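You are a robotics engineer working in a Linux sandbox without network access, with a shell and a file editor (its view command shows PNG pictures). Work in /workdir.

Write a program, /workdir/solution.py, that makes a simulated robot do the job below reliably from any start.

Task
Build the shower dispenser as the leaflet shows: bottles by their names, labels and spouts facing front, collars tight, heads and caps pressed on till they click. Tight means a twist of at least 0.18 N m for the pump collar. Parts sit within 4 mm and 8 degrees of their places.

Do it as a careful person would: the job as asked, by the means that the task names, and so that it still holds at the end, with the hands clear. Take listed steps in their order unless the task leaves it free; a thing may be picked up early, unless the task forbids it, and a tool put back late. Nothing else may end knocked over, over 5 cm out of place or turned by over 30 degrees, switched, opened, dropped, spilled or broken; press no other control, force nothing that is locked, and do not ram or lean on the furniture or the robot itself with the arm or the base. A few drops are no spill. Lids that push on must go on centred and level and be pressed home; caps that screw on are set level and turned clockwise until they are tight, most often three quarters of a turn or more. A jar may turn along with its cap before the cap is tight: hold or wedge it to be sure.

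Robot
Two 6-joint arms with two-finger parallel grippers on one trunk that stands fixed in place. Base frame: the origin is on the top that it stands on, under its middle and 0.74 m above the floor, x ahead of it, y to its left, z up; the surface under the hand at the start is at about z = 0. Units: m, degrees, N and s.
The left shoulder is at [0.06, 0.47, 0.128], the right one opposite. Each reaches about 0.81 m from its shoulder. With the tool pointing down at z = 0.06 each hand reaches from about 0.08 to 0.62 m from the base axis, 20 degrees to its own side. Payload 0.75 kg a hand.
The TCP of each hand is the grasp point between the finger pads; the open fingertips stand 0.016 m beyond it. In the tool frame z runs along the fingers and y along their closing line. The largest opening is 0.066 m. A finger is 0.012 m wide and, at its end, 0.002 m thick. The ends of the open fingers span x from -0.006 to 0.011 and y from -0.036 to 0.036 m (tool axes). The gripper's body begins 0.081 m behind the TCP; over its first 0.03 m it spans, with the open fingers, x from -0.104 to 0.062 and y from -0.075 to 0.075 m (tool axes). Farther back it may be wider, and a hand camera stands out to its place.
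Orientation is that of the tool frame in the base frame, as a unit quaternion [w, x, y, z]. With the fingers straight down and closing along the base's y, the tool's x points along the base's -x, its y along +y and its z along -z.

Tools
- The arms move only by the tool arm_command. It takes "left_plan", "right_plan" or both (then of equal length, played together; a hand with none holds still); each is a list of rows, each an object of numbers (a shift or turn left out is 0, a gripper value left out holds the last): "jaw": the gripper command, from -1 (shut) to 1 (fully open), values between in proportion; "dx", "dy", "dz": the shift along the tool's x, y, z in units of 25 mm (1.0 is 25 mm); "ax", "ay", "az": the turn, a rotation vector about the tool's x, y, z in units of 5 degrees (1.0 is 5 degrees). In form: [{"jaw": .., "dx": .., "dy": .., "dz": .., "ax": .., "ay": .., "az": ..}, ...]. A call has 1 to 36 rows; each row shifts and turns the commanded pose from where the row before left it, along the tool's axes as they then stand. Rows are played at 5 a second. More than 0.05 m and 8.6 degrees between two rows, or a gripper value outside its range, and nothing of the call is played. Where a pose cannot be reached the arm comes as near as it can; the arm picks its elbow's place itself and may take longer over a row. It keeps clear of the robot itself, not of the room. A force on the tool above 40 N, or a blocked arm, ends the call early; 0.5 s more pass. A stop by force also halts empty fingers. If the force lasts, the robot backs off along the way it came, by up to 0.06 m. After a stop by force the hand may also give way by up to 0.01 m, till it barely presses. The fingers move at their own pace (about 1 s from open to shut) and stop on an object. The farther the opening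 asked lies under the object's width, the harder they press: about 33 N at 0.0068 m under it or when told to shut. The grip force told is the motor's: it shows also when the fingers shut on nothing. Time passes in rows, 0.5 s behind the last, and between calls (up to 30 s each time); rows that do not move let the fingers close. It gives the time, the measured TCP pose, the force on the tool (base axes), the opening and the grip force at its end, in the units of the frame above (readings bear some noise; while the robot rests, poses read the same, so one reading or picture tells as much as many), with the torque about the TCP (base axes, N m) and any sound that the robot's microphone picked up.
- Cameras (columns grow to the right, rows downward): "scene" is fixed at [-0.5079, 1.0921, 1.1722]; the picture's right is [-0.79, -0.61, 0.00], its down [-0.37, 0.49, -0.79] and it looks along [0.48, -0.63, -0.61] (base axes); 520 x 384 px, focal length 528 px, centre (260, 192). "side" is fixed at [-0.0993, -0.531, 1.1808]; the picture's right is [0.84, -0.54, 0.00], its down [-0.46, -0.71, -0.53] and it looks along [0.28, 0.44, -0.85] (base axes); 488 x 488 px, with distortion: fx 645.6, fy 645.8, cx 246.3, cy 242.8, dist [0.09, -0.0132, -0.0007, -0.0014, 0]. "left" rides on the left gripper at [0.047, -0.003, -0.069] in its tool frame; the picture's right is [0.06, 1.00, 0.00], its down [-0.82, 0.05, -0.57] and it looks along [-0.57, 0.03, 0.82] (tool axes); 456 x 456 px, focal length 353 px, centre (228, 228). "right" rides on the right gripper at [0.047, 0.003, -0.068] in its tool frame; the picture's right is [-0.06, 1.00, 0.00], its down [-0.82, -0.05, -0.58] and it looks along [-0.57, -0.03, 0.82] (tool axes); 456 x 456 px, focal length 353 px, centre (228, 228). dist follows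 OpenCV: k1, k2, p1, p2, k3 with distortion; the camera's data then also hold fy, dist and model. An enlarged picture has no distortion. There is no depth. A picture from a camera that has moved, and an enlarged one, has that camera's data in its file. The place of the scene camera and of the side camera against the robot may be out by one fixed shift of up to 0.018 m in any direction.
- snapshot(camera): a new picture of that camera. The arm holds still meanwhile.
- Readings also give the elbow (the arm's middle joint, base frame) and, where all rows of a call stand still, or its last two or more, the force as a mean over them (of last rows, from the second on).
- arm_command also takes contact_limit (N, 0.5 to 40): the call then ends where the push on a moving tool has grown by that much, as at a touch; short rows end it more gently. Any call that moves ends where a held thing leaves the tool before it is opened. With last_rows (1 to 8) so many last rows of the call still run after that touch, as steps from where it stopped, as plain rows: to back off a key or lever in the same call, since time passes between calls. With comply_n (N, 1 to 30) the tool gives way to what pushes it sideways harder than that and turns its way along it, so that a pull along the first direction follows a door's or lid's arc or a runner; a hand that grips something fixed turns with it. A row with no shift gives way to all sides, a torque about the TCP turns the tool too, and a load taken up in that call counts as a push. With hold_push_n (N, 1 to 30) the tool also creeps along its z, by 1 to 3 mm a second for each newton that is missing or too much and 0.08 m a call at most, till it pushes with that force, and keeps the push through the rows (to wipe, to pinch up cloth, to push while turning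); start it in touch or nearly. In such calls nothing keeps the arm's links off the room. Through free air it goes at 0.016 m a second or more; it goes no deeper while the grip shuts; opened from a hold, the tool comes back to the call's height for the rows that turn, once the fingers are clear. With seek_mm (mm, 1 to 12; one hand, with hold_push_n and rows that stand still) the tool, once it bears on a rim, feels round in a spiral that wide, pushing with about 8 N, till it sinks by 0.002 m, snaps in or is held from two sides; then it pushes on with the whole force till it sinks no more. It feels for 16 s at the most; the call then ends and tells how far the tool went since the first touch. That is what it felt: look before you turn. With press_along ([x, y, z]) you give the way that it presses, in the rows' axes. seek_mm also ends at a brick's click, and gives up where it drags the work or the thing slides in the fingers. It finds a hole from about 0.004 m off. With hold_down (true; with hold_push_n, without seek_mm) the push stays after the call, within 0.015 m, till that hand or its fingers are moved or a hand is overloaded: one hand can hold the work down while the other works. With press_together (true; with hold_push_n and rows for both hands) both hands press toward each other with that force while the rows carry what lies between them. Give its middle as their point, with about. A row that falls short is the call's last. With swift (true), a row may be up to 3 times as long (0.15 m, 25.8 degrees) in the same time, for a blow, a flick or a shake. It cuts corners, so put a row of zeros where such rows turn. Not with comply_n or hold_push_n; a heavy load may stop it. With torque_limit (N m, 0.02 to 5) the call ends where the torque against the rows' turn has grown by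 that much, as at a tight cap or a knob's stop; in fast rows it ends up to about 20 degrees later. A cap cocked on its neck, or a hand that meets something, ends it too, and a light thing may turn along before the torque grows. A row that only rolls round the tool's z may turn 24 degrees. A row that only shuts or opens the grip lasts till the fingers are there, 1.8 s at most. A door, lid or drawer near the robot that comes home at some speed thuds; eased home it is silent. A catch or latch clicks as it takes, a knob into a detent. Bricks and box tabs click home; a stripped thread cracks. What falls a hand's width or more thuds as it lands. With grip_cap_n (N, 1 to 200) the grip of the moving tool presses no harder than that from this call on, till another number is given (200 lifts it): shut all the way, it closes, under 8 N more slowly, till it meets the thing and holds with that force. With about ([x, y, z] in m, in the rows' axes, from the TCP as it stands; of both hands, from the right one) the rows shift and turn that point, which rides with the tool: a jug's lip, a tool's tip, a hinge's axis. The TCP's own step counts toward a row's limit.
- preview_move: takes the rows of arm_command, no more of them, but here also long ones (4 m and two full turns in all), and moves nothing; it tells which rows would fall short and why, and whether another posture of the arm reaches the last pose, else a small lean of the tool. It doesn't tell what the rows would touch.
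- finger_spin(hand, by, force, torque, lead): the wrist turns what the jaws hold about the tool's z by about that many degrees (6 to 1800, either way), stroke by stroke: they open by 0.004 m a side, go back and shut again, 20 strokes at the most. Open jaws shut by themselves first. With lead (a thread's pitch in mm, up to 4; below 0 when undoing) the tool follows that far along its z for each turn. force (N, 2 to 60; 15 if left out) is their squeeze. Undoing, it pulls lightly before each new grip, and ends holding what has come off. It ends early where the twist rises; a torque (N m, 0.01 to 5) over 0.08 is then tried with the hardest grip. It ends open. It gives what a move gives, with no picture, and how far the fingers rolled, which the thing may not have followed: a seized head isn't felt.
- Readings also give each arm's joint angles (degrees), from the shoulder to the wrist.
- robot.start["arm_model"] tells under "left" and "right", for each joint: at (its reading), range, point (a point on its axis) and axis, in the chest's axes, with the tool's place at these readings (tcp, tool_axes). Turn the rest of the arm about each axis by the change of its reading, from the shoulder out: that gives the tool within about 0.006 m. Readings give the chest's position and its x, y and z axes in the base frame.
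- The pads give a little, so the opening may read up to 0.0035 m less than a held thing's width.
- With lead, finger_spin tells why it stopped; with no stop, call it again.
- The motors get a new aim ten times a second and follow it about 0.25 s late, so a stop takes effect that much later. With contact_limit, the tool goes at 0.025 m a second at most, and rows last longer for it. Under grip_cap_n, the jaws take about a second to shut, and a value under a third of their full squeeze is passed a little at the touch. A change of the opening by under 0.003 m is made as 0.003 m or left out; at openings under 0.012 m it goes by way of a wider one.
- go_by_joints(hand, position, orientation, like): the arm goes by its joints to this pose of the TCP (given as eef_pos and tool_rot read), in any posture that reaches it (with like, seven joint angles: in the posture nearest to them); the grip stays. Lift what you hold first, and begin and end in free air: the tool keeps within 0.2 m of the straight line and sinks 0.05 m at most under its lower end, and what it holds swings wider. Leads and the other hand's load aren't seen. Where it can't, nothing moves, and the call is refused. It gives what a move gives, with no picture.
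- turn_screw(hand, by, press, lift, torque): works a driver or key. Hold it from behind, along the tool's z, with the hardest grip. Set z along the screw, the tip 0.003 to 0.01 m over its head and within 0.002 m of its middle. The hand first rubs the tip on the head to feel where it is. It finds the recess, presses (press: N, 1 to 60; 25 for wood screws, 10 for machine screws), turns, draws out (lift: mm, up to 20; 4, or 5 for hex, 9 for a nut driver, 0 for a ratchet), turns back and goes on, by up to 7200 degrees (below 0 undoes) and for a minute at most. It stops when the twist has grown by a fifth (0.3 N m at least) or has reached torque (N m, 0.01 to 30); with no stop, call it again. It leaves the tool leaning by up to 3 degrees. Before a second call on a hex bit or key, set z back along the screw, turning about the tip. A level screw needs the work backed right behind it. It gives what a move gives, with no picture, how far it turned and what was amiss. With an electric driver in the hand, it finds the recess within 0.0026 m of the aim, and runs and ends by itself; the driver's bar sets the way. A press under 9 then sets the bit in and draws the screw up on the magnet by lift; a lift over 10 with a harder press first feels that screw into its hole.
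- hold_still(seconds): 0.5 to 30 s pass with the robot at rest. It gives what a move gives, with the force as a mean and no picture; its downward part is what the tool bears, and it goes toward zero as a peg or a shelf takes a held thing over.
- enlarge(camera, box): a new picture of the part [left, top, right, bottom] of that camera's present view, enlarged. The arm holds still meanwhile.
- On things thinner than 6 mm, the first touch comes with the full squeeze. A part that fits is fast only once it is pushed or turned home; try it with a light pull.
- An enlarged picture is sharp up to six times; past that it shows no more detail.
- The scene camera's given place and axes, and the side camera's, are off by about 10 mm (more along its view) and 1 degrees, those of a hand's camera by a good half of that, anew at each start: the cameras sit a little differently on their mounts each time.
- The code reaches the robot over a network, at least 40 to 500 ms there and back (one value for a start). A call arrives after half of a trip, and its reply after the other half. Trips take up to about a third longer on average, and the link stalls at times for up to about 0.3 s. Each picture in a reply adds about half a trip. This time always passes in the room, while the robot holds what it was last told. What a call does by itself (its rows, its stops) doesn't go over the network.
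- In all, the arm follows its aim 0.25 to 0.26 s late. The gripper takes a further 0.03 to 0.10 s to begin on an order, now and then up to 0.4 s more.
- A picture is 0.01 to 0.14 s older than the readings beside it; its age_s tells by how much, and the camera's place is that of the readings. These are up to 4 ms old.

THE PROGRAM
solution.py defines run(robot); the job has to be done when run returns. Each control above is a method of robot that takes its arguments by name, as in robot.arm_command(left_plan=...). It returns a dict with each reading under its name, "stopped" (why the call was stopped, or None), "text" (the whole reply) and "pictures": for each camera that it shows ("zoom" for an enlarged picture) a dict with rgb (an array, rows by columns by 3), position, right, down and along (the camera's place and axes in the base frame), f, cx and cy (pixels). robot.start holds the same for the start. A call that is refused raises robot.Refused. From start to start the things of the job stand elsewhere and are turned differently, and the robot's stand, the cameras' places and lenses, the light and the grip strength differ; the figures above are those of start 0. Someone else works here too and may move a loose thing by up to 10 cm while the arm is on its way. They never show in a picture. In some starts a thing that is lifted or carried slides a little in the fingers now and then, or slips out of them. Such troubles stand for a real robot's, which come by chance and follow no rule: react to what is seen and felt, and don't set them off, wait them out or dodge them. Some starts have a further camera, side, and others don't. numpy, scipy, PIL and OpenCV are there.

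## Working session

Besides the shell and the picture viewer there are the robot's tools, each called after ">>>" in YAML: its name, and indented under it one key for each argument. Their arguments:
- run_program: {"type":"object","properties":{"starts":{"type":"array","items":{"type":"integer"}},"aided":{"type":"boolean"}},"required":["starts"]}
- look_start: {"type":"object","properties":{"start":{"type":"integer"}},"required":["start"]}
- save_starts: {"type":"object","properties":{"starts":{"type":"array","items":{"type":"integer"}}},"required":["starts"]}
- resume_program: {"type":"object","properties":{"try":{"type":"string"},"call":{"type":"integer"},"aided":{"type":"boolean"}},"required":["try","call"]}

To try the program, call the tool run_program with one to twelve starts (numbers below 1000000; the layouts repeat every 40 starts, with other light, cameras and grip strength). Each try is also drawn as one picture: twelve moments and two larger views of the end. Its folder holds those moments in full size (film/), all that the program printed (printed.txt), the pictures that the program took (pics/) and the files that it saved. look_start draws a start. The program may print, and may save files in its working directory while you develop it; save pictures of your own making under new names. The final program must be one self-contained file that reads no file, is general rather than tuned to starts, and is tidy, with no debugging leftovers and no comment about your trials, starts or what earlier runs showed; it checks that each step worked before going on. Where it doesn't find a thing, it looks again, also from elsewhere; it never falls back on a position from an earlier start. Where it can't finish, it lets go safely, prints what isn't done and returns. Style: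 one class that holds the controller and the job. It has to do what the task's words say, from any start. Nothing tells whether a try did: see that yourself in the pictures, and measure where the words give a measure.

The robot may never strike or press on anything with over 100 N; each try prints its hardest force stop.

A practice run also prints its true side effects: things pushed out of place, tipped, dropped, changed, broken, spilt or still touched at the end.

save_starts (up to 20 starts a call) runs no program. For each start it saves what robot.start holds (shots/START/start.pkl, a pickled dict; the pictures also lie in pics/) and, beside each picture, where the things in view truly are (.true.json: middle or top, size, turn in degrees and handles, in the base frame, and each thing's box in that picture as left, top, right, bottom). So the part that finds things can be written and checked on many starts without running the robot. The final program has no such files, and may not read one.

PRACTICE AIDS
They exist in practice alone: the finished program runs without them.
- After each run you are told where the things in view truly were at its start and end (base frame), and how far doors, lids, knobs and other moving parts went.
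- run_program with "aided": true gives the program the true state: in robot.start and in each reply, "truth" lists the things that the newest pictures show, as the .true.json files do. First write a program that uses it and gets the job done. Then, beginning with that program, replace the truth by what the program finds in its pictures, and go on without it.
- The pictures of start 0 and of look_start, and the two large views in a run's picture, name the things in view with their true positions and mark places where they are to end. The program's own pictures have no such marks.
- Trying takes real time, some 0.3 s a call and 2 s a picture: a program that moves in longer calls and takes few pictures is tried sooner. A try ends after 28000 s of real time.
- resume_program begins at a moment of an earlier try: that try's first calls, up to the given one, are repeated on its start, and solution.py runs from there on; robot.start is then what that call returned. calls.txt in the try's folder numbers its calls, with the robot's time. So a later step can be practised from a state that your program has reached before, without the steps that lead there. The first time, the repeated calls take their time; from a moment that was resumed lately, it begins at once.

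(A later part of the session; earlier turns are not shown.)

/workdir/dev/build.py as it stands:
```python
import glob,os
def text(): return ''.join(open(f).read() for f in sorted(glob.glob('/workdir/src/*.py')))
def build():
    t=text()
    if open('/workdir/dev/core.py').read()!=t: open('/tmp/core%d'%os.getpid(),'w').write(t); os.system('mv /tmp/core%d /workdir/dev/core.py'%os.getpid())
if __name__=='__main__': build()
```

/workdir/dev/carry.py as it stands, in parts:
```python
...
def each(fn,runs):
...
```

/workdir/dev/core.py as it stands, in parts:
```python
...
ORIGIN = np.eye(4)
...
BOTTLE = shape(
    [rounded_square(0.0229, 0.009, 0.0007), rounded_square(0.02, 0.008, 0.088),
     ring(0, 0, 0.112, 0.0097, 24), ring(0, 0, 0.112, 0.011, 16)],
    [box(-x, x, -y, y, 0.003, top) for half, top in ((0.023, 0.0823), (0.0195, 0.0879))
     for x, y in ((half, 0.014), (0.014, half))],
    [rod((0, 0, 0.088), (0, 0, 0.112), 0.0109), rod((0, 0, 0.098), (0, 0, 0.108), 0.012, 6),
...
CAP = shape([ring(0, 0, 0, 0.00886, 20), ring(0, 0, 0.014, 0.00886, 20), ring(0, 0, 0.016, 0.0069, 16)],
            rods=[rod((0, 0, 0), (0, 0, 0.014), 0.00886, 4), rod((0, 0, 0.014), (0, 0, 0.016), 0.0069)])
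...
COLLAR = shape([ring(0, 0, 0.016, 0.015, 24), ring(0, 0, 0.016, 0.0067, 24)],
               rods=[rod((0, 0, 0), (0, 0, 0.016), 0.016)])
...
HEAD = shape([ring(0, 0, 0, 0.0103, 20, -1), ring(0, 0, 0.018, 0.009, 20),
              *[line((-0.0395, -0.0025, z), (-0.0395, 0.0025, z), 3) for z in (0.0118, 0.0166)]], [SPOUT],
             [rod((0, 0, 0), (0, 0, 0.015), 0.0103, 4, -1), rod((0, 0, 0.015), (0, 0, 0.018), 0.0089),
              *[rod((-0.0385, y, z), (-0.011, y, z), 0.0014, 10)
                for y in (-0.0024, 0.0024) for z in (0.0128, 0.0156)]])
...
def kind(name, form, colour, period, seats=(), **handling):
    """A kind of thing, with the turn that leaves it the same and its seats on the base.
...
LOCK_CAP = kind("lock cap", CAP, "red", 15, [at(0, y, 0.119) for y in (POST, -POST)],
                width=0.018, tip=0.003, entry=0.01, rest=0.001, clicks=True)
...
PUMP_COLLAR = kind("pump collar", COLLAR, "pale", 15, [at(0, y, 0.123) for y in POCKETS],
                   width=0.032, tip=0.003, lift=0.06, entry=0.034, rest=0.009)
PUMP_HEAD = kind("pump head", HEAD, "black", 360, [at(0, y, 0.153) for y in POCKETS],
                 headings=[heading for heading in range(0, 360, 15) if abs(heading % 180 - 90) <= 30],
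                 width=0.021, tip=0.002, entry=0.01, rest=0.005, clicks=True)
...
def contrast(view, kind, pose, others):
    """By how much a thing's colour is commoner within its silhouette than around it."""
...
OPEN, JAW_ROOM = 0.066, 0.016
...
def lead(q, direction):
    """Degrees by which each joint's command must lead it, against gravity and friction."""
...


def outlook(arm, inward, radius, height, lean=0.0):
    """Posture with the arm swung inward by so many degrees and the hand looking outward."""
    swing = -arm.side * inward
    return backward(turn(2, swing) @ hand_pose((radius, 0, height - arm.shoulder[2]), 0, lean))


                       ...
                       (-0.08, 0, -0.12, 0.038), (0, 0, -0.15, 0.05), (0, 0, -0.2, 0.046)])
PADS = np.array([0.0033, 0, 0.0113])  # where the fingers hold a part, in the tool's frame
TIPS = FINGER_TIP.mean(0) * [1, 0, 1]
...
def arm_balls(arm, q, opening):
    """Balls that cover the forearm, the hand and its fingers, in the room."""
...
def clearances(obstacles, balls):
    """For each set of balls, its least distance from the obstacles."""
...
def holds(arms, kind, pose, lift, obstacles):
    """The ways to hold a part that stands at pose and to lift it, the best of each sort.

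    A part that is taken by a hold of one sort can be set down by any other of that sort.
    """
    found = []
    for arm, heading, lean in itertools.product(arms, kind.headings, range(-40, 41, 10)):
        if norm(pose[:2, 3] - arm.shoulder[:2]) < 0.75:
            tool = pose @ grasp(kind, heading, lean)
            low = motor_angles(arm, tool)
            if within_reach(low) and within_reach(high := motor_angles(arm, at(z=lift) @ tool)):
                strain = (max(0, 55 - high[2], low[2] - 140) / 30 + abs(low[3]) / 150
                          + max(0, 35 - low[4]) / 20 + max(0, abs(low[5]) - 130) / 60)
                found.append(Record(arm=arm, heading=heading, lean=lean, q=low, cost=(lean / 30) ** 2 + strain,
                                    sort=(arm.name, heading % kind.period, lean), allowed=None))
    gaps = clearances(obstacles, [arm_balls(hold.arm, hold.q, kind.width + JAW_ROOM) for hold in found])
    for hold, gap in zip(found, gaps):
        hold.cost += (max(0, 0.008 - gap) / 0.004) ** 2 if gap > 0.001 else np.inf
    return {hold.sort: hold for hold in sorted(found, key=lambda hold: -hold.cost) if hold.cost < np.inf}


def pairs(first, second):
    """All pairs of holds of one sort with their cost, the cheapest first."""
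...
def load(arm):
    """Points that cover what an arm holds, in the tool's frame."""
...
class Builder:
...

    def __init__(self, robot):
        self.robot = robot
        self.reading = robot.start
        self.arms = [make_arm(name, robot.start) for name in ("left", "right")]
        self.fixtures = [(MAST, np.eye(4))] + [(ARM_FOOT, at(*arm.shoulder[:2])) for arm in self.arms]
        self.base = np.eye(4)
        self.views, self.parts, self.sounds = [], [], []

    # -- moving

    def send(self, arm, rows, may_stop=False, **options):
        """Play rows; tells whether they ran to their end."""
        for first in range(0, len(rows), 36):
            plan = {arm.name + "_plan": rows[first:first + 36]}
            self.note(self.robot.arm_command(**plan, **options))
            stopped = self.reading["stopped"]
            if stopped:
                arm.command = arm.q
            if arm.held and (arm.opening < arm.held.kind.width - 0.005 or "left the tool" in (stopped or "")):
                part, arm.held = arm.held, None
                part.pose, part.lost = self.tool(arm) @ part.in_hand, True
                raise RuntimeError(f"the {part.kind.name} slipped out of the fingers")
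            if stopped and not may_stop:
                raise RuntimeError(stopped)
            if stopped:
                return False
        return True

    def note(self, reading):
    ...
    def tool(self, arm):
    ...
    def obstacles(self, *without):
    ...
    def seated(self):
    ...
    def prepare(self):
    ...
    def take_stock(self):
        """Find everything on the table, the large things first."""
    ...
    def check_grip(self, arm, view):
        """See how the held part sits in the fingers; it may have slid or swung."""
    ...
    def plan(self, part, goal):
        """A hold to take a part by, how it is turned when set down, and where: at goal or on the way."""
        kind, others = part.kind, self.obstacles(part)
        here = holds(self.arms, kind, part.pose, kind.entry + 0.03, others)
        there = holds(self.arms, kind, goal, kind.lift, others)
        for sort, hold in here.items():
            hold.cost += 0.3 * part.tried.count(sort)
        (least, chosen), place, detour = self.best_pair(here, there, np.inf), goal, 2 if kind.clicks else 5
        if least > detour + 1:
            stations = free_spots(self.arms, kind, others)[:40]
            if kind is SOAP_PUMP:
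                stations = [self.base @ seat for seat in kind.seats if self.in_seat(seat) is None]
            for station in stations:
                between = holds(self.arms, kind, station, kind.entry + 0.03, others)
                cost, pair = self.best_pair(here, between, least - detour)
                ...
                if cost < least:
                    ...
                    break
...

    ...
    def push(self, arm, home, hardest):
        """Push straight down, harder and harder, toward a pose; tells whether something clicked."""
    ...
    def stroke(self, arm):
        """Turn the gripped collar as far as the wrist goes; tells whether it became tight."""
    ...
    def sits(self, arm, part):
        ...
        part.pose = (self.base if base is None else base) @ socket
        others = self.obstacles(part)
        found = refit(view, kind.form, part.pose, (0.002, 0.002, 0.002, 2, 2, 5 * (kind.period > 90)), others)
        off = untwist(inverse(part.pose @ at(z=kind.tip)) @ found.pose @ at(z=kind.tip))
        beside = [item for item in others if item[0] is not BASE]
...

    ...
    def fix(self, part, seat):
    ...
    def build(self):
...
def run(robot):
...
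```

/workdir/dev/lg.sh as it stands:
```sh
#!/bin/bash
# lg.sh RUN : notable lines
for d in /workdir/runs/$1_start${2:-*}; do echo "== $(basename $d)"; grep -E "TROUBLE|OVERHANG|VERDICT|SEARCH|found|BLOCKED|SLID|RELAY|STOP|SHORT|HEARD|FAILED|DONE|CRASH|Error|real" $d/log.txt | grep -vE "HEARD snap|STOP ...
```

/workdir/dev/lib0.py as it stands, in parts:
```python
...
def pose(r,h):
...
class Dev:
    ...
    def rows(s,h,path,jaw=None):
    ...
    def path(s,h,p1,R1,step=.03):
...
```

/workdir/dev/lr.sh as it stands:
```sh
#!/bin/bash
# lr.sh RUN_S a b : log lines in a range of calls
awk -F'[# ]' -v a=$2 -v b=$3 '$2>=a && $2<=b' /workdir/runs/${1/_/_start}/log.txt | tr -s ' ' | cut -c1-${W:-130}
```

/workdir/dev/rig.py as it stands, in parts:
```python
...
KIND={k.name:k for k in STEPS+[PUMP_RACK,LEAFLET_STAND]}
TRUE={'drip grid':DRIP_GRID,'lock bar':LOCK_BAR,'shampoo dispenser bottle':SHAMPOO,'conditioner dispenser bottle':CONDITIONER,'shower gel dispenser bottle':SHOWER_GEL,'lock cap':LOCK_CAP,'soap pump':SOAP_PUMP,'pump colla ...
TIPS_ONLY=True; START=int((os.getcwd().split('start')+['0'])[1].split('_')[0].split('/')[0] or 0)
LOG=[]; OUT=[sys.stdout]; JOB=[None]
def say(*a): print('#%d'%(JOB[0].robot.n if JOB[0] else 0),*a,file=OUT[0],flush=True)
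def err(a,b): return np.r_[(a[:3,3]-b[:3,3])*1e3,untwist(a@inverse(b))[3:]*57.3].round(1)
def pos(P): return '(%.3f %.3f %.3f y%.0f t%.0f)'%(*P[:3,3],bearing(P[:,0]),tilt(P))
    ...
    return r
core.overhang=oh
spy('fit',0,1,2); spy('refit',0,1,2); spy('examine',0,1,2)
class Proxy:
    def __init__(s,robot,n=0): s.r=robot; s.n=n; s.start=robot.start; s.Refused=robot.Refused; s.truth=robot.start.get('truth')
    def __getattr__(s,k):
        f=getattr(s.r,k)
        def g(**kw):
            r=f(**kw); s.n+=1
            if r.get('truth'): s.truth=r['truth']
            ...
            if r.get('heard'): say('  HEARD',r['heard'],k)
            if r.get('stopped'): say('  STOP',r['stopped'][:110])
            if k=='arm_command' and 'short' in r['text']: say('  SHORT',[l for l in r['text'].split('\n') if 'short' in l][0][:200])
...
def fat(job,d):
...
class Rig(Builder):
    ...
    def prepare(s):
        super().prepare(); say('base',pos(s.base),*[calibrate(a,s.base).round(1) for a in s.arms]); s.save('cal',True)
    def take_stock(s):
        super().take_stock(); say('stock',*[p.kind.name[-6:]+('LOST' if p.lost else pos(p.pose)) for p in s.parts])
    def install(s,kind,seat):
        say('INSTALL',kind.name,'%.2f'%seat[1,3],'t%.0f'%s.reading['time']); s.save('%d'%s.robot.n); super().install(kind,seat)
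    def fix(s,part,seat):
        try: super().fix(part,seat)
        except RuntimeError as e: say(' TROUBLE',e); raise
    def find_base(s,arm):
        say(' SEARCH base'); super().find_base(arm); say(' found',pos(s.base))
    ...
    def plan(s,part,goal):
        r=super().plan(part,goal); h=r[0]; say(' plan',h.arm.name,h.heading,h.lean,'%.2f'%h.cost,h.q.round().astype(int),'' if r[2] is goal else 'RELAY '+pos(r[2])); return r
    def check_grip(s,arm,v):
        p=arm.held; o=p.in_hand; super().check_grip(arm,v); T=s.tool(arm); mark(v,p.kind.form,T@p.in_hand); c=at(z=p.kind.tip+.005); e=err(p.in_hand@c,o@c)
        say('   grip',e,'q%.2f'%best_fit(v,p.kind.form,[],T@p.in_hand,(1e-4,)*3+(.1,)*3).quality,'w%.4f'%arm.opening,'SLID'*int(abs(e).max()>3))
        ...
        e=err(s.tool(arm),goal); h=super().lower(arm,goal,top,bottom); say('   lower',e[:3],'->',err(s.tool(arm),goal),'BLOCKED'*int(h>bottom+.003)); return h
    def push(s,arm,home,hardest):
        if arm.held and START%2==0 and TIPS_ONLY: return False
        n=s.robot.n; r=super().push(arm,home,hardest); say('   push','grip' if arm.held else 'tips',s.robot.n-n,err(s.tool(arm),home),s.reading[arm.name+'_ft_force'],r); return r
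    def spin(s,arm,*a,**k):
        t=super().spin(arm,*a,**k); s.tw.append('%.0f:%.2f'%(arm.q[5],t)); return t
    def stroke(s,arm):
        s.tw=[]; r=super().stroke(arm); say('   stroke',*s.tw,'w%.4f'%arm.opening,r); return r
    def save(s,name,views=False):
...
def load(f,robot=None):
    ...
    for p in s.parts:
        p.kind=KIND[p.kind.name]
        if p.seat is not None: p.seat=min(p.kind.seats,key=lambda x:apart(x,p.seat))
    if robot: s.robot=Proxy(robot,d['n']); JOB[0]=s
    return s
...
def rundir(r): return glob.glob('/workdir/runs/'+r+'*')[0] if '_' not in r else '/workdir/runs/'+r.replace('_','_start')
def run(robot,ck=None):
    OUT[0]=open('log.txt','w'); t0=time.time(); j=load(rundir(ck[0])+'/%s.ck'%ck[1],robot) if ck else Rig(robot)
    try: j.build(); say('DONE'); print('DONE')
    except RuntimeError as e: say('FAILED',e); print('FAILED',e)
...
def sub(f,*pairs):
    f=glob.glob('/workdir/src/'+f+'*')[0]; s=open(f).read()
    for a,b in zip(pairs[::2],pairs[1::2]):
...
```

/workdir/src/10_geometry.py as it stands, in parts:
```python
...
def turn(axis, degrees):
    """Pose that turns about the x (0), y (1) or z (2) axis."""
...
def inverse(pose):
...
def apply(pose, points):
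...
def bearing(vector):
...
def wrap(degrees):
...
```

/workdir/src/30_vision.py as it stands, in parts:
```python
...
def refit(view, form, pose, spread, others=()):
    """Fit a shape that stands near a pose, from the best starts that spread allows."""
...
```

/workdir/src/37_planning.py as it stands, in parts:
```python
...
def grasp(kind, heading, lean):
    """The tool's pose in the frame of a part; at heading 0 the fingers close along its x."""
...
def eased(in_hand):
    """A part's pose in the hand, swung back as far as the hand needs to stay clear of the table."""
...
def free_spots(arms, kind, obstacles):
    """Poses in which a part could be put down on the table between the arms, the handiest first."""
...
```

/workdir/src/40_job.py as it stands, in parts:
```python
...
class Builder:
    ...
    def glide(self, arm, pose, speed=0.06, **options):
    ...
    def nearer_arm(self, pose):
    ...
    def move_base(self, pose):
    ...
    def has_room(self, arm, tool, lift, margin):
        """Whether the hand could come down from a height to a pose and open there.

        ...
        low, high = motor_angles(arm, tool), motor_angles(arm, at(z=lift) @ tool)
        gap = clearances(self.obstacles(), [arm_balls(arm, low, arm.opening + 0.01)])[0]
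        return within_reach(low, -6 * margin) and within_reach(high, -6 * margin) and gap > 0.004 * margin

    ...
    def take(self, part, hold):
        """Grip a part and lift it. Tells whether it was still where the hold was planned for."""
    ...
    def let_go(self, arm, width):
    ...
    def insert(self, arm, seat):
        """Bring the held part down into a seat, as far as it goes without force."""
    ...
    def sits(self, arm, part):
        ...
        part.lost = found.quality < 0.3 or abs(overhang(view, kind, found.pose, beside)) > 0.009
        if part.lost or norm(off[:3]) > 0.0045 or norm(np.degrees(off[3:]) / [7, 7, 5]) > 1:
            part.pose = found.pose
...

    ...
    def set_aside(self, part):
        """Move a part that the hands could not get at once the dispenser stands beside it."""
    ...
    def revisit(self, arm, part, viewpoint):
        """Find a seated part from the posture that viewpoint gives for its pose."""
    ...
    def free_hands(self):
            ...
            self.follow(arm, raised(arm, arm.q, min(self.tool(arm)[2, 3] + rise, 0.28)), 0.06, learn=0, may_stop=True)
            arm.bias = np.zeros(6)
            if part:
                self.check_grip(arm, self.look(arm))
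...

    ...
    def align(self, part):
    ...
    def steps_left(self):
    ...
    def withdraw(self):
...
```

```bash
cd /workdir/dev && python3 - <<'E'
import glob
def sub(f,*pairs):
    f=glob.glob(f if '/' in f else '/workdir/src/'+f+'*')[0]; s=open(f).read()
    for a,b in zip(pairs[::2],pairs[1::2]):
        assert s.count(a)==1,(s.count(a),a); s=s.replace(a,b)
    open(f,'w').write(s)
sub('40','''            plan = {arm.name + "_plan": rows[first:first + 36]}
            self.note(self.robot.arm_command(**plan, **options))
''','''            try:
                self.note(self.robot.arm_command(**{arm.name + "_plan": rows[first:first + 36]}, **options))
            except self.robot.Refused:
                start_afresh(arm)
                raise
''','''            arm.bias = np.zeros(6)
            if part:''','''            start_afresh(arm)
            if part:''',
'''        gap = clearances(self.obstacles(), [arm_balls(arm, low, arm.opening + 0.01)])[0]
''','''        balls = arm_balls(arm, low, arm.opening + 0.01)
        gap = min(clearances(self.obstacles(), [balls])[0], *(z - radius for _, _, z, radius in balls if radius))
''',
'''            hold.cost += 0.3 * part.tried.count(sort)
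''','''            hold.cost += 0.3 * part.tried.count(sort)
        for hold in there.values():
            hold.cost += 6 * (kind.form is BOTTLE and hold.lean < -10)  # the camera would see only its top
''')
sub('35','''def outlook(''','''def start_afresh(arm):
    """Take an arm that hangs free to be commanded to where it is."""
    arm.bias, arm.command = np.zeros(6), arm.q + lead(arm.q, arm.direction)


def outlook(''')
sub('37','''    gaps = clearances(obstacles, [arm_balls(hold.arm, hold.q, kind.width + JAW_ROOM) for hold in found])
    for hold, gap in zip(found, gaps):
        hold.cost += (max(0, 0.008 - gap) / 0.004) ** 2 if gap > 0.001 else np.inf
''','''    balls = np.array([arm_balls(hold.arm, hold.q, kind.width + JAW_ROOM) for hold in found])
    for hold, cover, gap in zip(found, balls, clearances(obstacles, balls)):
        cover[:, 3] = (cover[:, 3] - SPARE).clip(0)
        free = gap > 0.001 or gap > -SPARE and clearances(obstacles, [cover])[0] > 0.001
        hold.cost += (max(0, 0.008 - gap) / 0.004) ** 2 if free else np.inf
''','''PADS = np.array(''','''SPARE = 0.007  # by so much the balls are larger than they need be
PADS = np.array(''')
sub('40','''gap > 0.004 * margin''','''gap > 0.005 * margin - 0.003''')
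sub('./rig.py','''    def check_grip(s,arm,v):
        p=arm.held; o=p.in_hand; super().check_grip(arm,v);''','''    def check_grip(s,arm,v,around=None):
        p=arm.held; o=p.in_hand; super().check_grip(arm,v,around);''',
'''    def push(s,arm,home,hardest):
        if arm.held and START%2==0 and TIPS_ONLY: return False
        n=s.robot.n; r=super().push(arm,home,hardest); say('   push','grip' if arm.held else 'tips',s.robot.n-n,err(s.tool(arm),home),s.reading[arm.name+'_ft_force'],r); return r
    def spin(s,arm,*a,**k):
        t=super().spin(arm,*a,**k); s.tw.append('%.0f:%.2f'%(arm.q[5],t)); return t
''','''    def push(s,arm,home):
        n=s.robot.n; super().push(arm,home); say('   push',s.robot.n-n,err(s.tool(arm),home),s.reading[arm.name+'_ft_force'])
    def settle(s,arm,*a):
        r=super().settle(arm,*a)
        if not r: say('   settle BLOCKED',err(s.tool(arm),a[0]))
        return r
    def landing(s,*a):
        r=super().landing(*a); say('   LANDING',pos(r)); return r
    def attempt(s,step,*a):
        def f(*a):
            try: return step(*a)
            except (RuntimeError,s.robot.Refused) as e: say(' TROUBLE',e); raise
        return super().attempt(f,*a)
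    def twist_felt(s,arm):
        t=super().twist_felt(arm); s.tw.append('%.0f:%.2f'%(arm.q[5],t)+'S'*bool(s.reading['stopped'])); return t
''','''    def fix(s,part,seat):
        try: super().fix(part,seat)
        except RuntimeError as e: say(' TROUBLE',e); raise
''','',
'''        s.tw=[]; r=super().stroke(arm); say('   stroke',*s.tw,''','''        s.tw=['w%.4f'%arm.opening]; r=super().stroke(arm); say('   stroke',*s.tw,''',
'''        super().prepare(); say(''','''        if s.parts: return
        super().prepare(); say(''','''        super().take_stock(); say(''','''        if s.parts: return
        super().take_stock(); say(''',
'''    def install(s,kind,seat):''','''    def set_aside(s,part):
        if not s.seated(): super().set_aside(part)
    def check_labels(s):
        if len(s.seated())<5: super().check_labels()
    def install(s,kind,seat):''',
'''        p.kind=KIND[p.kind.name]
''','''        p.kind=KIND[p.kind.name]
        if hasattr(p,'fast'): p.done=p.fast; p.proud=0
''','''TIPS_ONLY=True; ''','','''try: j.build(); say('DONE')''','''try: (then or Rig.build)(j); j.withdraw(); say('DONE')''','def run(robot,ck=None):','def run(robot,ck=None,then=None):',
'''            if r.get('stopped'): say(''','''            if r.get('stopped') and 'torque_limit' not in kw: say(''')
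E
sed -i 's/RELAY|/RELAY|LANDING|/' lg.sh; python3 -c "import rig"; python3 -m pyflakes core.py; tail -5 ../runs/034_start3/log.txt; grep -n INSTALL ../runs/034_start3/log.txt | tail -3; python3 - <<'E'
from rig import *
D=pickle.load(open(rundir('034_3')+'/shots.pkl','rb'))
for t in D[-1]['truth']:
    if 'head' in t['name'] or 'soap' in t['name']: print(t)
j=load(rundir('034_3')+'/end.ck'); print(j.n)
E
```

```text
#1234    sight_dispenser fit [ 0.4  0.2 -0.   0.  -0.2 -0.1] q0.71 n229 
#1234    sits refit [ 0.3  0.6  0.2 -0.9  0.5  0.7] q0.71 n91 
#1236 DONE
#1237 VERDICT 16 seen, worst 2.8 mm 14 deg; BAD(1) pump head 3mm 14deg
#1237 real 2797 cpu 113
236:#1104 INSTALL pump head 0.07 t2405
255:#1153 INSTALL pump head 0.00 t2513
269:#1197 INSTALL pump head -0.07 t2597
{'name': 'soap pump', 'centre': [0.298, 0.07, 0.1], 'size': [0.023, 0.023, 0.126], 'yaw': -71.0, 'tilt': 0, 'foot_top_z': [0.037, 0.163]}
{'name': 'soap pump', 'centre': [0.295, -0.002, 0.1], 'size': [0.023, 0.023, 0.126], 'yaw': -101.0, 'tilt': 0, 'foot_top_z': [0.037, 0.163]}
{'name': 'soap pump', 'centre': [0.292, -0.074, 0.1], 'size': [0.023, 0.023, 0.126], 'yaw': -66.0, 'tilt': 0, 'foot_top_z': [0.037, 0.163]}
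{'name': 'pump head', 'centre': [0.283, 0.071, 0.162], 'size': [0.021, 0.05, 0.018], 'yaw': -92.0, 'tilt': 1, 'foot_top_z': [0.153, 0.171]}
{'name': 'pump head', 'centre': [0.28, -0.005, 0.162], 'size': [0.021, 0.05, 0.018], 'yaw': -79.0, 'tilt': 0, 'foot_top_z': [0.153, 0.171]}
{'name': 'pump head', 'centre': [0.277, -0.073, 0.162], 'size': [0.021, 0.05, 0.018], 'yaw': -92.0, 'tilt': 1, 'foot_top_z': [0.153, 0.172]}
1237
python3.13: No module named pyflakes
```

```bash
cd /workdir/dev && python3 - <<'E'
from rig import sub
sub('40','''    def take(self, part, hold):
        """Grip a part and lift it. Tells whether it was still where the hold was planned for."""''',
'''    def take(self, part, hold, lift=True):
        """Grip a part and lift it. Tells whether it was still where the hold was planned for."""''',
'''        for height in (0.008, kind.entry + 0.018):''','''        for height in (0.008, kind.entry + 0.018) if lift else ():''',
'''    def align(self, part):
        self.revisit(self.nearer_arm(part.pose), part, over_top)

''','',
'''    def spin(self, arm''','''    def align(self, part):
        """Turn a head that is home till its spout points to the front."""
        for _ in range(4):
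            self.revisit(self.nearer_arm(part.pose), part, over_top)
            askew = bearing((inverse(self.base) @ part.pose)[:, 0])
            if abs(askew) < 5:
                return
            hold = self.plan(part, part.pose)[0]
            if self.take(part, hold, lift=False):
                askew = bearing((inverse(self.base) @ part.pose)[:, 0])
                swing = part.pose @ turn(2, -askew) @ inverse(part.pose)
                self.glide(hold.arm, swing @ self.tool(hold.arm), learn=0)
                self.let_go(hold.arm, part.kind.width)
        raise RuntimeError("the spout does not turn to the front")

    def spin(self, arm''')
E
cat > ../solution.py <<'E'
import sys; sys.path.insert(0,'/workdir/dev')
import rig
def then(j):
    for p in j.seated():
        if p.kind is rig.PUMP_HEAD: j.align(p)
def run(robot): rig.run(robot,('034_3','end'),then)
E
tail -3 ../runs/034_start3/calls.txt | cut -c1-200
```

```text
1235 2670.5 s arm_command
1236 2671.6 s go_by_joints
1237 2672.0 s snapshot
```

>>> resume_program:
  try: "034_start3"
  call: 1237
  aided: true

```text
start 3: the program ran to its end; ended at 2700 s after 14 calls; force stops 0; side effects: none; picture: runs/035_start3/film.png
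truly, at the start (base frame, m): lock bar middle [0.185, 0.219, 0.004], turned -8.0 degrees; drip grid middle [0.487, 0.148, 0.007], turned -109.0 degrees; shampoo dispenser bottle middle [0.362, 0.223, 0.056], turned 77.0 degrees; soap pump middle [0.477, -0.136, 0.074], turned -89.0 degrees; conditioner dispenser bottle middle [0.295, 0.356, 0.056], turned -41.0 degrees; soap pump middle [0.477, -0.186, 0.074], turned -89.0 degrees; shower gel dispenser bottle middle [0.395, 0.131, 0.056], turned -55.0 degrees; soap pump middle [0.478, -0.236, 0.074], turned -89.0 degrees; pump collar middle [0.38, -0.192, 0.008], turned -105.0 degrees; pump head middle [0.105, -0.091, 0.009], turned -97.0 degrees; pump collar middle [0.296, -0.244, 0.008], turned -96.0 degrees; pump head middle [0.183, -0.194, 0.009], turned -46.0 degrees; pump collar middle [0.374, -0.342, 0.008], turned -121.0 degrees; pump head middle [0.296, -0.353, 0.009], turned -87.0 degrees; lock cap middle [0.189, 0.055, 0.008], turned 82.0 degrees; lock cap middle [0.245, -0.172, 0.008], turned 82.0 degrees
truly, at the end (base frame, m): lock bar middle [0.295, -0.003, 0.115], turned -93.0 degrees; drip grid middle [0.239, 0.0, 0.029], turned 87.0 degrees; shampoo dispenser bottle middle [0.298, 0.07, 0.078], turned -93.0 degrees; soap pump middle [0.298, 0.07, 0.1], turned -71.0 degrees; conditioner dispenser bottle middle [0.295, -0.003, 0.078], turned -93.0 degrees; soap pump middle [0.295, -0.002, 0.1], turned -101.0 degrees; shower gel dispenser bottle middle [0.292, -0.074, 0.078], turned -93.0 degrees; soap pump middle [0.292, -0.074, 0.1], turned -66.0 degrees; pump collar middle [0.298, 0.07, 0.131], turned -99.0 degrees; pump head middle [0.283, 0.071, 0.162], turned -92.0 degrees; pump collar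 middle [0.295, -0.003, 0.131], turned -73.0 degrees; pump head middle [0.28, -0.005, 0.162], turned -79.0 degrees; pump collar middle [0.292, -0.074, 0.131], turned 20.0 degrees; pump head middle [0.277, -0.073, 0.162], turned -92.0 degrees; lock cap middle [0.301, 0.11, 0.127], turned 169.0 degrees; lock cap middle [0.289, -0.115, 0.127], turned -143.0 degrees
DONE
16 seen, worst 2.8 mm 14 deg; BAD(1) pump head 3mm 14deg
```

```bash
cd /workdir/dev; cat ../runs/035_start3/log.txt; python3 sv.py 035_3 3 456 -3
```

```text
#1240    sight_dispenser fit [-0.1 -0.5 -0.1 -0.  -0.2 -0.3] q0.66 n237 
#1240    revisit refit [-0.5  0.8 -1.1  0.5 -0.   1.2] q0.74 n71 
#1245    sight_dispenser fit [ 0.1  0.3 -0.2 -0.1  0.   0.2] q0.77 n303 
#1245    revisit refit [0.  0.9 0.1 0.2 0.5 1. ] q0.73 n71 
#1248    sight_dispenser fit [-0.2  0.  -0.1 -0.1 -0.1 -0. ] q0.70 n473 
#1248    revisit refit [-0.9  0.   0.  -0.1  0.2 -3. ] q0.57 n72 
#1250 DONE
#1251 VERDICT 16 seen, worst 2.8 mm 14 deg; BAD(1) pump head 3mm 14deg
#1251 real 16 cpu 3
```

View /workdir/view/a.png

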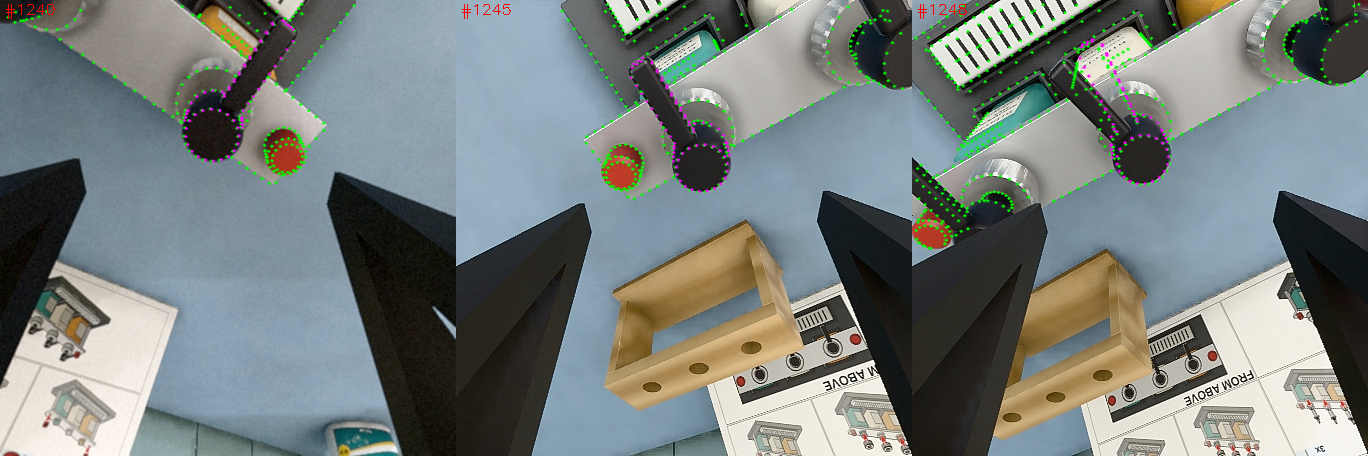

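```bash
cd /workdir/dev; cat > q3.py <<'E'
"""q3.py RUNS: yaw of seated heads against truth"""
from carry import *
def one(d0):
    j=load(d0+'/end.ck'); D={d['n']:d for d in pickle.load(open(d0+'/shots.pkl','rb'))}; out=[]
    for l in open(d0+'/log.txt'):
        w=l.split()
        if len(w)<2 or w[1] not in('sits','press','revisit'): continue
        d=D[int(w[0][1:])]; m=[r for f,r in d['marks'] if np.allclose(f.bounds,HEAD.bounds,atol=.002)]
        if not m: continue
        v=fat(j,d); P=v.pose@m[-1]; t=min([t for t in d['truth'] if 'head' in t['name']],key=lambda t:norm(apply(P,HEAD.bounds.mean(0))-t['centre']))
        P0=at(*P[:3,3],bearing(j.base[:,0])); r=[]
        for sp in (5,15):
            t0=time.time(); f=refit(v,HEAD,P0,(.002,.002,.002,1.5,1.5,sp),[]); r+=[wrap(bearing(f.pose[:,0])-90-t['yaw']),f.quality]
        out.append('%s#%d %s true %.0f | %.1f q%.2f | %.1f q%.2f  %.1fs'%(d0[-2:],d['n'],w[1],t['yaw']+90-bearing(j.base[:,0]),*r,time.time()-t0))
    return out
print('\n'.join(each(one,sys.argv[1:])))
E
python3 q3.py 034 035
```

```text
t0#875 sits true 2 | 0.5 q0.78 | 0.6 q0.77  0.2s
t0#878 press true 2 | 0.1 q0.67 | 0.2 q0.67  0.2s
t0#934 sits true 1 | -0.4 q0.83 | -0.3 q0.83  0.2s
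t0#939 press true 1 | -0.1 q0.67 | -0.1 q0.67  0.2s
t0#990 sits true -2 | 0.6 q0.77 | 0.6 q0.75  0.2s
t0#993 press true -2 | 0.0 q0.70 | 0.0 q0.70  0.2s
t1#913 sits true -0 | 0.2 q0.85 | 0.2 q0.85  0.2s
t1#952 sits true -0 | -0.2 q0.90 | -0.2 q0.90  0.2s
t1#990 sits true -0 | -0.2 q0.76 | -0.2 q0.73  0.2s
10#920 sits true -0 | 0.1 q0.73 | 0.2 q0.70  0.2s
10#925 press true -0 | 0.6 q0.72 | 0.6 q0.71  0.2s
10#974 sits true -0 | 0.3 q0.89 | 0.3 q0.89  0.2s
10#977 press true -0 | 0.1 q0.70 | 0.1 q0.70  0.2s
10#1026 sits true -0 | -0.2 q0.83 | -0.2 q0.83  0.2s
10#1029 press true -0 | 0.3 q0.72 | 0.2 q0.72  0.2s
t3#1153 sits true 1 | 0.1 q0.80 | 0.1 q0.80  0.2s
t3#1197 sits true 14 | -4.1 q0.63 | 0.3 q0.81  0.2s
t3#1234 sits true 1 | 0.4 q0.85 | 0.4 q0.85  0.2s
t5#1017 sits true -1 | 0.0 q0.89 | -0.0 q0.88  0.2s
t5#1059 sits true -1 | 0.3 q0.90 | 0.3 q0.90  0.2s
t5#1098 sits true -2 | 0.3 q0.95 | 0.3 q0.95  0.2s
t6#1013 sits true 0 | 0.6 q0.75 | 0.6 q0.75  0.2s
t6#1018 press true 0 | 0.5 q0.81 | 0.4 q0.81  0.3s
t6#1069 sits true 0 | 0.4 q0.78 | 0.4 q0.78  0.2s
t6#1072 press true 0 | 0.3 q0.69 | 0.3 q0.69  0.2s
t6#1121 sits true 0 | 0.3 q0.75 | 0.3 q0.74  0.2s
t6#1124 press true 0 | 0.4 q0.69 | 0.4 q0.70  0.2s
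t7#868 sits true -0 | -0.0 q0.89 | -0.0 q0.90  0.2s
t7#911 sits true 1 | -0.5 q0.75 | -0.5 q0.75  0.2s
t7#1066 sits true -1 | -0.5 q0.94 | -0.5 q0.94  0.2s
t9#1079 sits true 27 | -26.2 q0.49 | -26.2 q0.50  0.2s
t9#1082 press true 27 | -27.8 q0.34 | -27.8 q0.35  0.2s
t9#1130 sits true 0 | -0.5 q0.87 | -0.5 q0.87  0.2s
t9#1172 sits true -1 | -0.4 q0.70 | -0.7 q0.68  0.2s
t9#1211 sits true 10 | 0.0 q0.81 | 0.1 q0.82  0.2s
t3#1240 revisit true 1 | 0.4 q0.77 | 0.4 q0.76  0.2s
t3#1245 revisit true 1 | 0.4 q0.76 | 0.4 q0.75  0.2s
t3#1248 revisit true 14 | -13.3 q0.56 | 0.2 q0.75  0.2s
```

```bash
cd /workdir/dev && python3 - <<'E'
from rig import sub
sub('24','''    entry, at which it may first touch; rest, at which it waits to be pressed or screwed home.
''','''    entry, at which it may first touch; rest, at which it waits to be pressed or screwed home.
    play: by about how many degrees it may be seen to have turned there.
''','''stances=[np.eye(4)], clicks=False)''','''stances=[ORIGIN], clicks=False, play=5 * (period > 90))''','''rest=0.005, clicks=True)''','''rest=0.005, clicks=True, play=25)''')
sub('40','''(0.002, 0.002, 0.002, 2, 2, 5 * (kind.period > 90)), others)''','''(0.002, 0.002, 0.002, 2, 2, kind.play), others)''',
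'''1.5, 1.5, 5 * (kind.period > 90)),
                          self.obstacles(part))''','''1.5, 1.5, kind.play), self.obstacles(part))''')
E
sed -i 's/for sp in (5,15)/for sp in (15,25)/' q3.py; python3 q3.py 034 035 | awk '{if ($9>0.8 || $9<-0.8 || $4>5) print}'
```

```text
t3#1197 sits true 14 | 0.3 q0.81 | 0.3 q0.82  0.3s
t9#1079 sits true 27 | -26.2 q0.50 | -26.3 q0.50  0.3s
t9#1082 press true 27 | -27.8 q0.35 | -27.8 q0.35  0.4s
t9#1211 sits true 10 | 0.1 q0.82 | 0.1 q0.82  0.3s
t3#1248 revisit true 14 | 0.2 q0.75 | 0.2 q0.75  0.3s
```

>>> resume_program:
  try: "034_start3"
  call: 1237
  aided: true

```text
start 3: the program ran to its end; ended at 2754 s after 38 calls; force stops 0; side effects: none; picture: runs/036_start3/film.png
truly, at the start (base frame, m): lock bar middle [0.185, 0.219, 0.004], turned -8.0 degrees; drip grid middle [0.487, 0.148, 0.007], turned -109.0 degrees; shampoo dispenser bottle middle [0.362, 0.223, 0.056], turned 77.0 degrees; soap pump middle [0.477, -0.136, 0.074], turned -89.0 degrees; conditioner dispenser bottle middle [0.295, 0.356, 0.056], turned -41.0 degrees; soap pump middle [0.477, -0.186, 0.074], turned -89.0 degrees; shower gel dispenser bottle middle [0.395, 0.131, 0.056], turned -55.0 degrees; soap pump middle [0.478, -0.236, 0.074], turned -89.0 degrees; pump collar middle [0.38, -0.192, 0.008], turned -105.0 degrees; pump head middle [0.105, -0.091, 0.009], turned -97.0 degrees; pump collar middle [0.296, -0.244, 0.008], turned -96.0 degrees; pump head middle [0.183, -0.194, 0.009], turned -46.0 degrees; pump collar middle [0.374, -0.342, 0.008], turned -121.0 degrees; pump head middle [0.296, -0.353, 0.009], turned -87.0 degrees; lock cap middle [0.189, 0.055, 0.008], turned 82.0 degrees; lock cap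 middle [0.245, -0.172, 0.008], turned 82.0 degrees
truly, at the end (base frame, m): lock bar middle [0.295, -0.003, 0.115], turned -93.0 degrees; drip grid middle [0.239, 0.0, 0.029], turned 87.0 degrees; shampoo dispenser bottle middle [0.298, 0.07, 0.078], turned -93.0 degrees; soap pump middle [0.298, 0.07, 0.1], turned -71.0 degrees; conditioner dispenser bottle middle [0.295, -0.003, 0.078], turned -96.0 degrees; shower gel dispenser bottle middle [0.292, -0.074, 0.078], turned -93.0 degrees; soap pump middle [0.292, -0.074, 0.1], turned -66.0 degrees; pump collar middle [0.298, 0.07, 0.131], turned -99.0 degrees; pump head middle [0.283, 0.071, 0.162], turned -92.0 degrees; pump collar middle [0.295, -0.003, 0.131], turned -77.0 degrees; pump head middle [0.28, -0.001, 0.162], turned -93.0 degrees; pump collar middle [0.292, -0.074, 0.131], turned 20.0 degrees; pump head middle [0.277, -0.073, 0.162], turned -92.0 degrees; lock cap middle [0.301, 0.11, 0.127], turned 169.0 degrees; lock cap middle [0.289, -0.115, 0.127], turned -143.0 degrees; pump stand middle [0.476, -0.186, 0.054], turned -88.0 degrees
DONE
15 seen, worst 1.8 mm 3 deg; OK
```

```bash
cd /workdir/dev; cat ../runs/036_start3/log.txt | tr -s ' '
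```

```text
#1240 sight_dispenser fit [-0.2 -0.6 -0. -0. -0.2 -0.4] q0.65 n237 
#1240 revisit refit [-0.5 1. -1.1 0.6 -0.2 1.4] q0.76 n71 
#1245 sight_dispenser fit [ 0.2 0.5 -0.2 -0.1 0. 0.4] q0.78 n299 
#1245 revisit refit [0. 0.9 0.2 0.4 0.5 1. ] q0.77 n71 
#1248 sight_dispenser fit [-0.1 0.3 -0.2 -0.1 -0.1 -0.1] q0.68 n479 
#1248 revisit refit [-0.9 0. -0.2 0.1 0.1 13.9] q0.80 n71 
#1252 plan left 60 -10 0.31 [-67 29 60 6 83 130] 
#1255 still_there examine [ 0. -0.2 -0.8 0.1 -0. 0.2] q0.80 n69 c0.99
#1257 still_there examine [ 0. -0.2 0.2 0.1 0.1 0.1] q0.89 n70 c0.94
#1262 grip [-0.1 -0.1 -0.4 -0. -0. 0.4] q0.82 w0.0199 
#1272 sight_dispenser fit [ 0.2 -0.1 0.2 -0.1 -0.1 0.1] q0.81 n490 
#1272 revisit refit [-0.6 0.2 0.8 -0.3 -0.3 -0.3] q0.89 n72 
#1274 DONE
#1275 VERDICT 15 seen, worst 1.8 mm 3 deg; OK
#1275 real 57 cpu 5
```

```bash
cd /workdir/dev; ./lr.sh 034_9 1040 1090; python3 sv.py 034_9 4 340 1050-1082
```

```text
#1046 grip [-0.4 -0. 0.2 1.5 -0.5 -5.4] q0.77 w0.0196 SLID
#1051 grip [-0.3 -0.1 -0.6 -0.1 0.3 0.2] q0.22 w0.0193 
#1051 sight_dispenser fit [-1.4 -0.9 0.5 -0. 0.2 -0.9] q0.82 n229 
#1054 grip [ 0.1 0.8 -0.4 0.2 -0.2 -0.2] q0.29 w0.0193 
#1054 aim refit [ 0.3 1. -0. -0. 0. -0. ] q0.97 n9 
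#1059 lower [ 0.1 -0.2 14.3] -> [ 0.4 -0.6 10.9 -0.4 -0.7 -0.4] BLOCKED
#1061 grip [ -3.3 -0.3 4. -10.3 0. 27.9] q0.41 w0.0193 SLID
#1061 aim refit [-0. 0.2 -0. -0. -0. 0. ] q0.88 n11 
#1068 lower [ 0.1 0.1 15. ] -> [ 0.5 -0. 6.1 -0.6 -0.8 0.2] 
#1074 push grip 6 [ 0.4 1.2 -5.7 1. 0.6 0.2] [2.4, 0.7, 14.7] False
#1076 HEARD thud arm_command
#1079 sight_dispenser fit [-0.5 -0.3 0.1 -0.1 0.1 -0.1] q0.78 n754 
#1079 sits refit [ 1.5 1.4 -1.4 -0.7 -0. 0.5] q0.30 n77 
#1082 press refit [-4.6 1.6 -0.2 -0.2 -1.4 0.1] q0.22 n81 
#1082 TROUBLE the pump head is no longer on its seat
#1084 SEARCH pump head
#1090 found (0.458 0.295 0.000 y28 t0)
```

View /workdir/view/a.png

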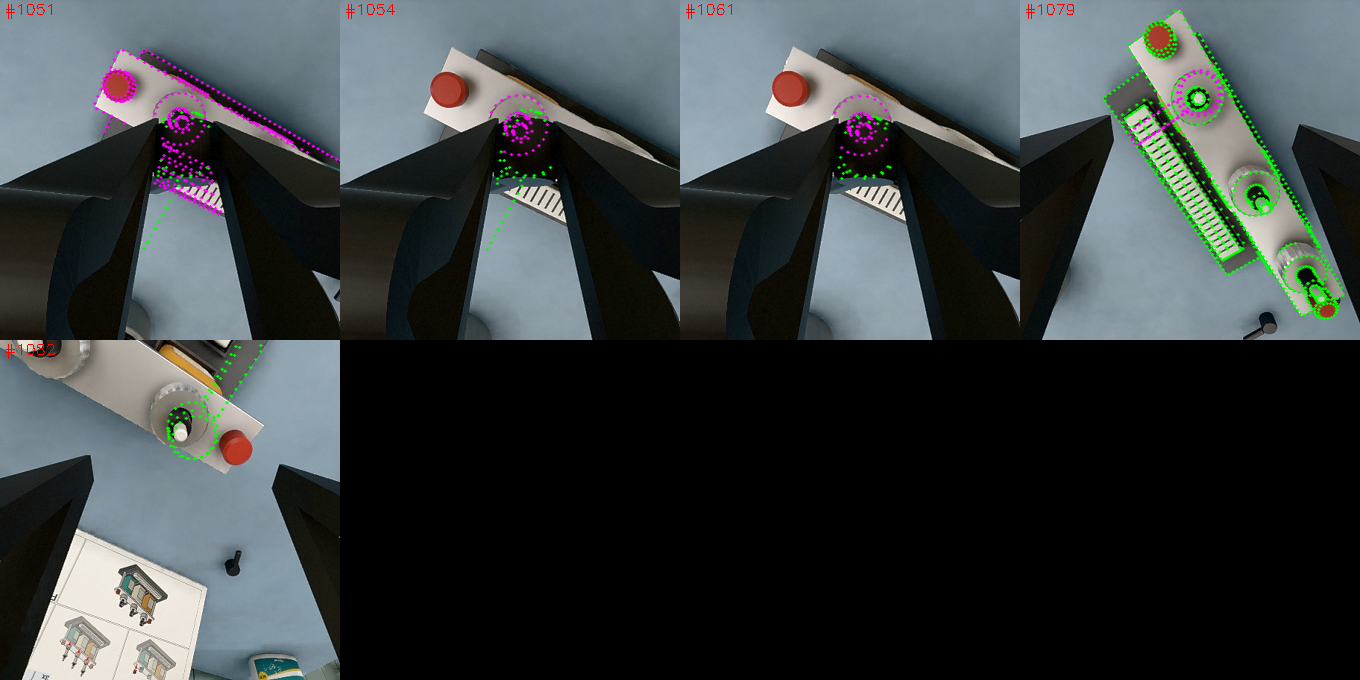

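```bash
cd /workdir/dev && python3 - <<'E'
from rig import sub
sub('40','''            found = refit(view, kind.form, part.pose, (0.002, 0.002, 0.002, 1.5, 1.5, kind.play), self.obstacles(part))
            if found.quality > 0.45:''','''            others = self.obstacles(part)
            found = refit(view, kind.form, part.pose, (0.002, 0.002, 0.002, 1.5, 1.5, kind.play), others)
            if found.quality > 0.45 and contrast(view, kind, found.pose, others) > 0.3:''',
'''[7, 7, 5]) > 1:''','''[7, 7, max(kind.play, 6)]) > 1:''')
s=open('rig.py').read()
s=s.replace("core.overhang=oh\n","""core.overhang=oh
_co=core.contrast
def co(*a):
    r=_co(*a)
    if JOB[0] and sys._getframe(1).f_code.co_name=='revisit': say('   contrast %.2f'%r)
    return r
core.contrast=co
""")
open('rig.py','w').write(s)
E
cat > lint.py <<'E'
import build; build.build()
import core, dis, builtins, types, re, ast
src=open('/workdir/dev/core.py').read(); used=set()
def walk(c):
    st=set(); ld=set()
    for i in dis.get_instructions(c):
        if i.opname in('LOAD_GLOBAL','LOAD_NAME'):
            used.add(i.argval)
            if not hasattr(core,i.argval) and not hasattr(builtins,i.argval): print('undefined',i.argval,c.co_name)
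    for k in c.co_consts:
        if isinstance(k,types.CodeType): walk(k)
walk(compile(src,'core','exec'))
print('unused globals',[n for n in vars(core) if n not in used and n[0]!='_' and n!='run'])
attrs=set(re.findall(r'self\.(\w+)',src)); init=set(re.findall(r'self\.(\w+)',src[src.index('def __init__'):src.index('# -- moving')]))
print('unknown attrs',[a for a in attrs if not hasattr(core.Builder,a) and a not in init],'unused methods',[m for m in vars(core.Builder) if m not in attrs and m[0]!='_' and m!='work'])
for f in ast.walk(ast.parse(src)):
    if isinstance(f,ast.FunctionDef):
        N=[n for n in ast.walk(f) if isinstance(n,ast.Name)]; u=({n.id for n in N if isinstance(n.ctx,ast.Store)}|{a.arg for a in f.args.args})-{n.id for n in N if isinstance(n.ctx,ast.Load)}-{'_'}
        if u: print('unused locals',f.name,u)
print('lines',src.count('\n'),'long',[(i+1,len(l)) for i,l in enumerate(src.split('\n')) if len(l)>115])
E
python3 lint.py; printf "import sys; sys.path.insert(0,'/workdir/dev')\nfrom rig import run\n" > ../solution.py
python3 - <<'E'
from rig import *
j=load(sorted(glob.glob(rundir('034_11')+'/[0-9][0-9].ck'))[0]); j.allows=lambda a,q: True
class Stop(Exception): pass
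def take(p,h): print('  take',p.kind.name,pos(p.pose),h.arm.name,h.heading,h.lean,h.cost); raise Stop
j.take=take
for p in j.parts:
    if p.kind.form in (CAP,COLLAR,HEAD):
        t=time.time()
        try: j.set_aside(p)
        except Stop: pass
        print(p.kind.name,'%.1f s'%(time.time()-t))
E
```

```text
unused globals []
unknown attrs [] unused methods []
unused locals spot {'score'}
unused locals tool {'self'}
lines 1865 long [(758, 117), (1636, 116), (1742, 117), (1775, 118)]Traceback (most recent call last):
  File "<stdin>", line 7, in <module>
ValueError: operands could not be broadcast together with shapes (56,7) (100,7) 
```

```bash
cd /workdir/dev && python3 - <<'E'
from rig import sub
sub('40','part.kind.form in (CAP, COLLAR, HEAD)','part.kind in (LOCK_CAP, PUMP_COLLAR, PUMP_HEAD)')
E
cat > q4.py <<'E'
from rig import *
j=load(sorted(glob.glob(rundir('034_11')+'/[0-9][0-9].ck'))[0]); j.allows=lambda a,q: True
class Stop(Exception): pass
def take(p,h): print('  take',p.kind.name,pos(p.pose),h.arm.name,h.heading,h.lean,h.cost); raise Stop
j.take=take
for p in j.parts:
    if p.kind in (LOCK_CAP,PUMP_COLLAR,PUMP_HEAD):
        try: j.set_aside(p)
        except Stop: pass
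print([k.name for k,s in j.steps_left()])
OUT[0]=open('/dev/null','w')
for k,s in j.steps_left():
    p=[p for p in j.parts if p.kind is k and p.seat is None][0]; h,tu,pl=j.plan(p,j.base@s); a=h.arm; p.in_hand=inverse(grasp(k,h.heading,h.lean)); a.held=p; a.opening=k.width
    t=time.time(); turns=[turn(2,y) for y in range(0,360,k.period)]
    try: L=pos(j.landing(a,(pl_@u for pl_ in ([p.home.pose@p.hole] if p.home else free_spots([a],k,j.obstacles())) for u in turns),eased(p.in_hand),k.entry+.03))
    except RuntimeError as e: L=e
    print(k.name,h.lean,'%.1f'%h.cost,j.has_room(a,pl@tu@inverse(p.in_hand),k.entry+.014,-1),j.has_room(a,pl@tu@inverse(p.in_hand),k.lift,1),L,'%.1f s'%(time.time()-t))
    a.held=None; p.seat=s; p.proud=0; j.move_base(j.base)
E
python3 q4.py
```

```text
['drip grid', 'shower gel bottle', 'conditioner bottle', 'shampoo bottle', 'lock bar', 'lock cap', 'lock cap', 'pump', 'pump', 'pump', 'pump collar', 'pump collar', 'pump collar', 'pump head', 'pump head', 'pump head']
drip grid 0 0.1 True True (0.100 0.240 0.000 y0 t0) 0.2 s
shower gel bottle 0 0.1 True True (0.100 -0.240 0.000 y90 t0) 0.8 s
conditioner bottle 10 0.2 True True (0.100 0.320 0.000 y-90 t0) 0.8 s
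shampoo bottle 0 0.0 True True (0.100 0.320 0.000 y-90 t0) 0.8 s
lock bar 10 0.3 True True (0.180 0.320 0.000 y135 t0) 0.2 s
lock cap 10 0.3 True True (0.140 0.320 0.000 y0 t0) 0.0 s
lock cap -10 3.8 True True (0.140 -0.320 0.000 y0 t0) 0.0 s
pump 10 0.9 True True (0.334 -0.240 0.011 y179 t0) 0.0 s
pump 0 0.8 True True (0.333 -0.290 0.011 y179 t0) 0.0 s
pump 0 0.8 True True (0.332 -0.340 0.011 y179 t0) 0.0 s
pump collar 10 0.2 True True (0.100 -0.280 0.000 y0 t0) 0.0 s
pump collar 0 0.3 True True (0.100 -0.280 0.000 y0 t0) 0.0 s
pump collar 0 0.3 True True (0.220 -0.320 0.000 y0 t0) 0.0 s
pump head -20 0.9 True True (0.100 -0.320 0.000 y-135 t0) 0.1 s
pump head 0 0.0 True True (0.140 -0.320 0.000 y-45 t0) 0.1 s
pump head 0 0.0 True True (0.140 -0.320 0.000 y-135 t0) 0.1 s
```

```bash
cd /workdir && cat solution.py && python3 dev/lint.py && rm -rf src_037 && cp -r src src_037
```

```text
import sys; sys.path.insert(0,'/workdir/dev')
from rig import run
unused globals []
unknown attrs [] unused methods []
unused locals spot {'score'}
unused locals tool {'self'}
lines 1865 long [(758, 117), (1636, 116), (1742, 117), (1775, 118)]
```

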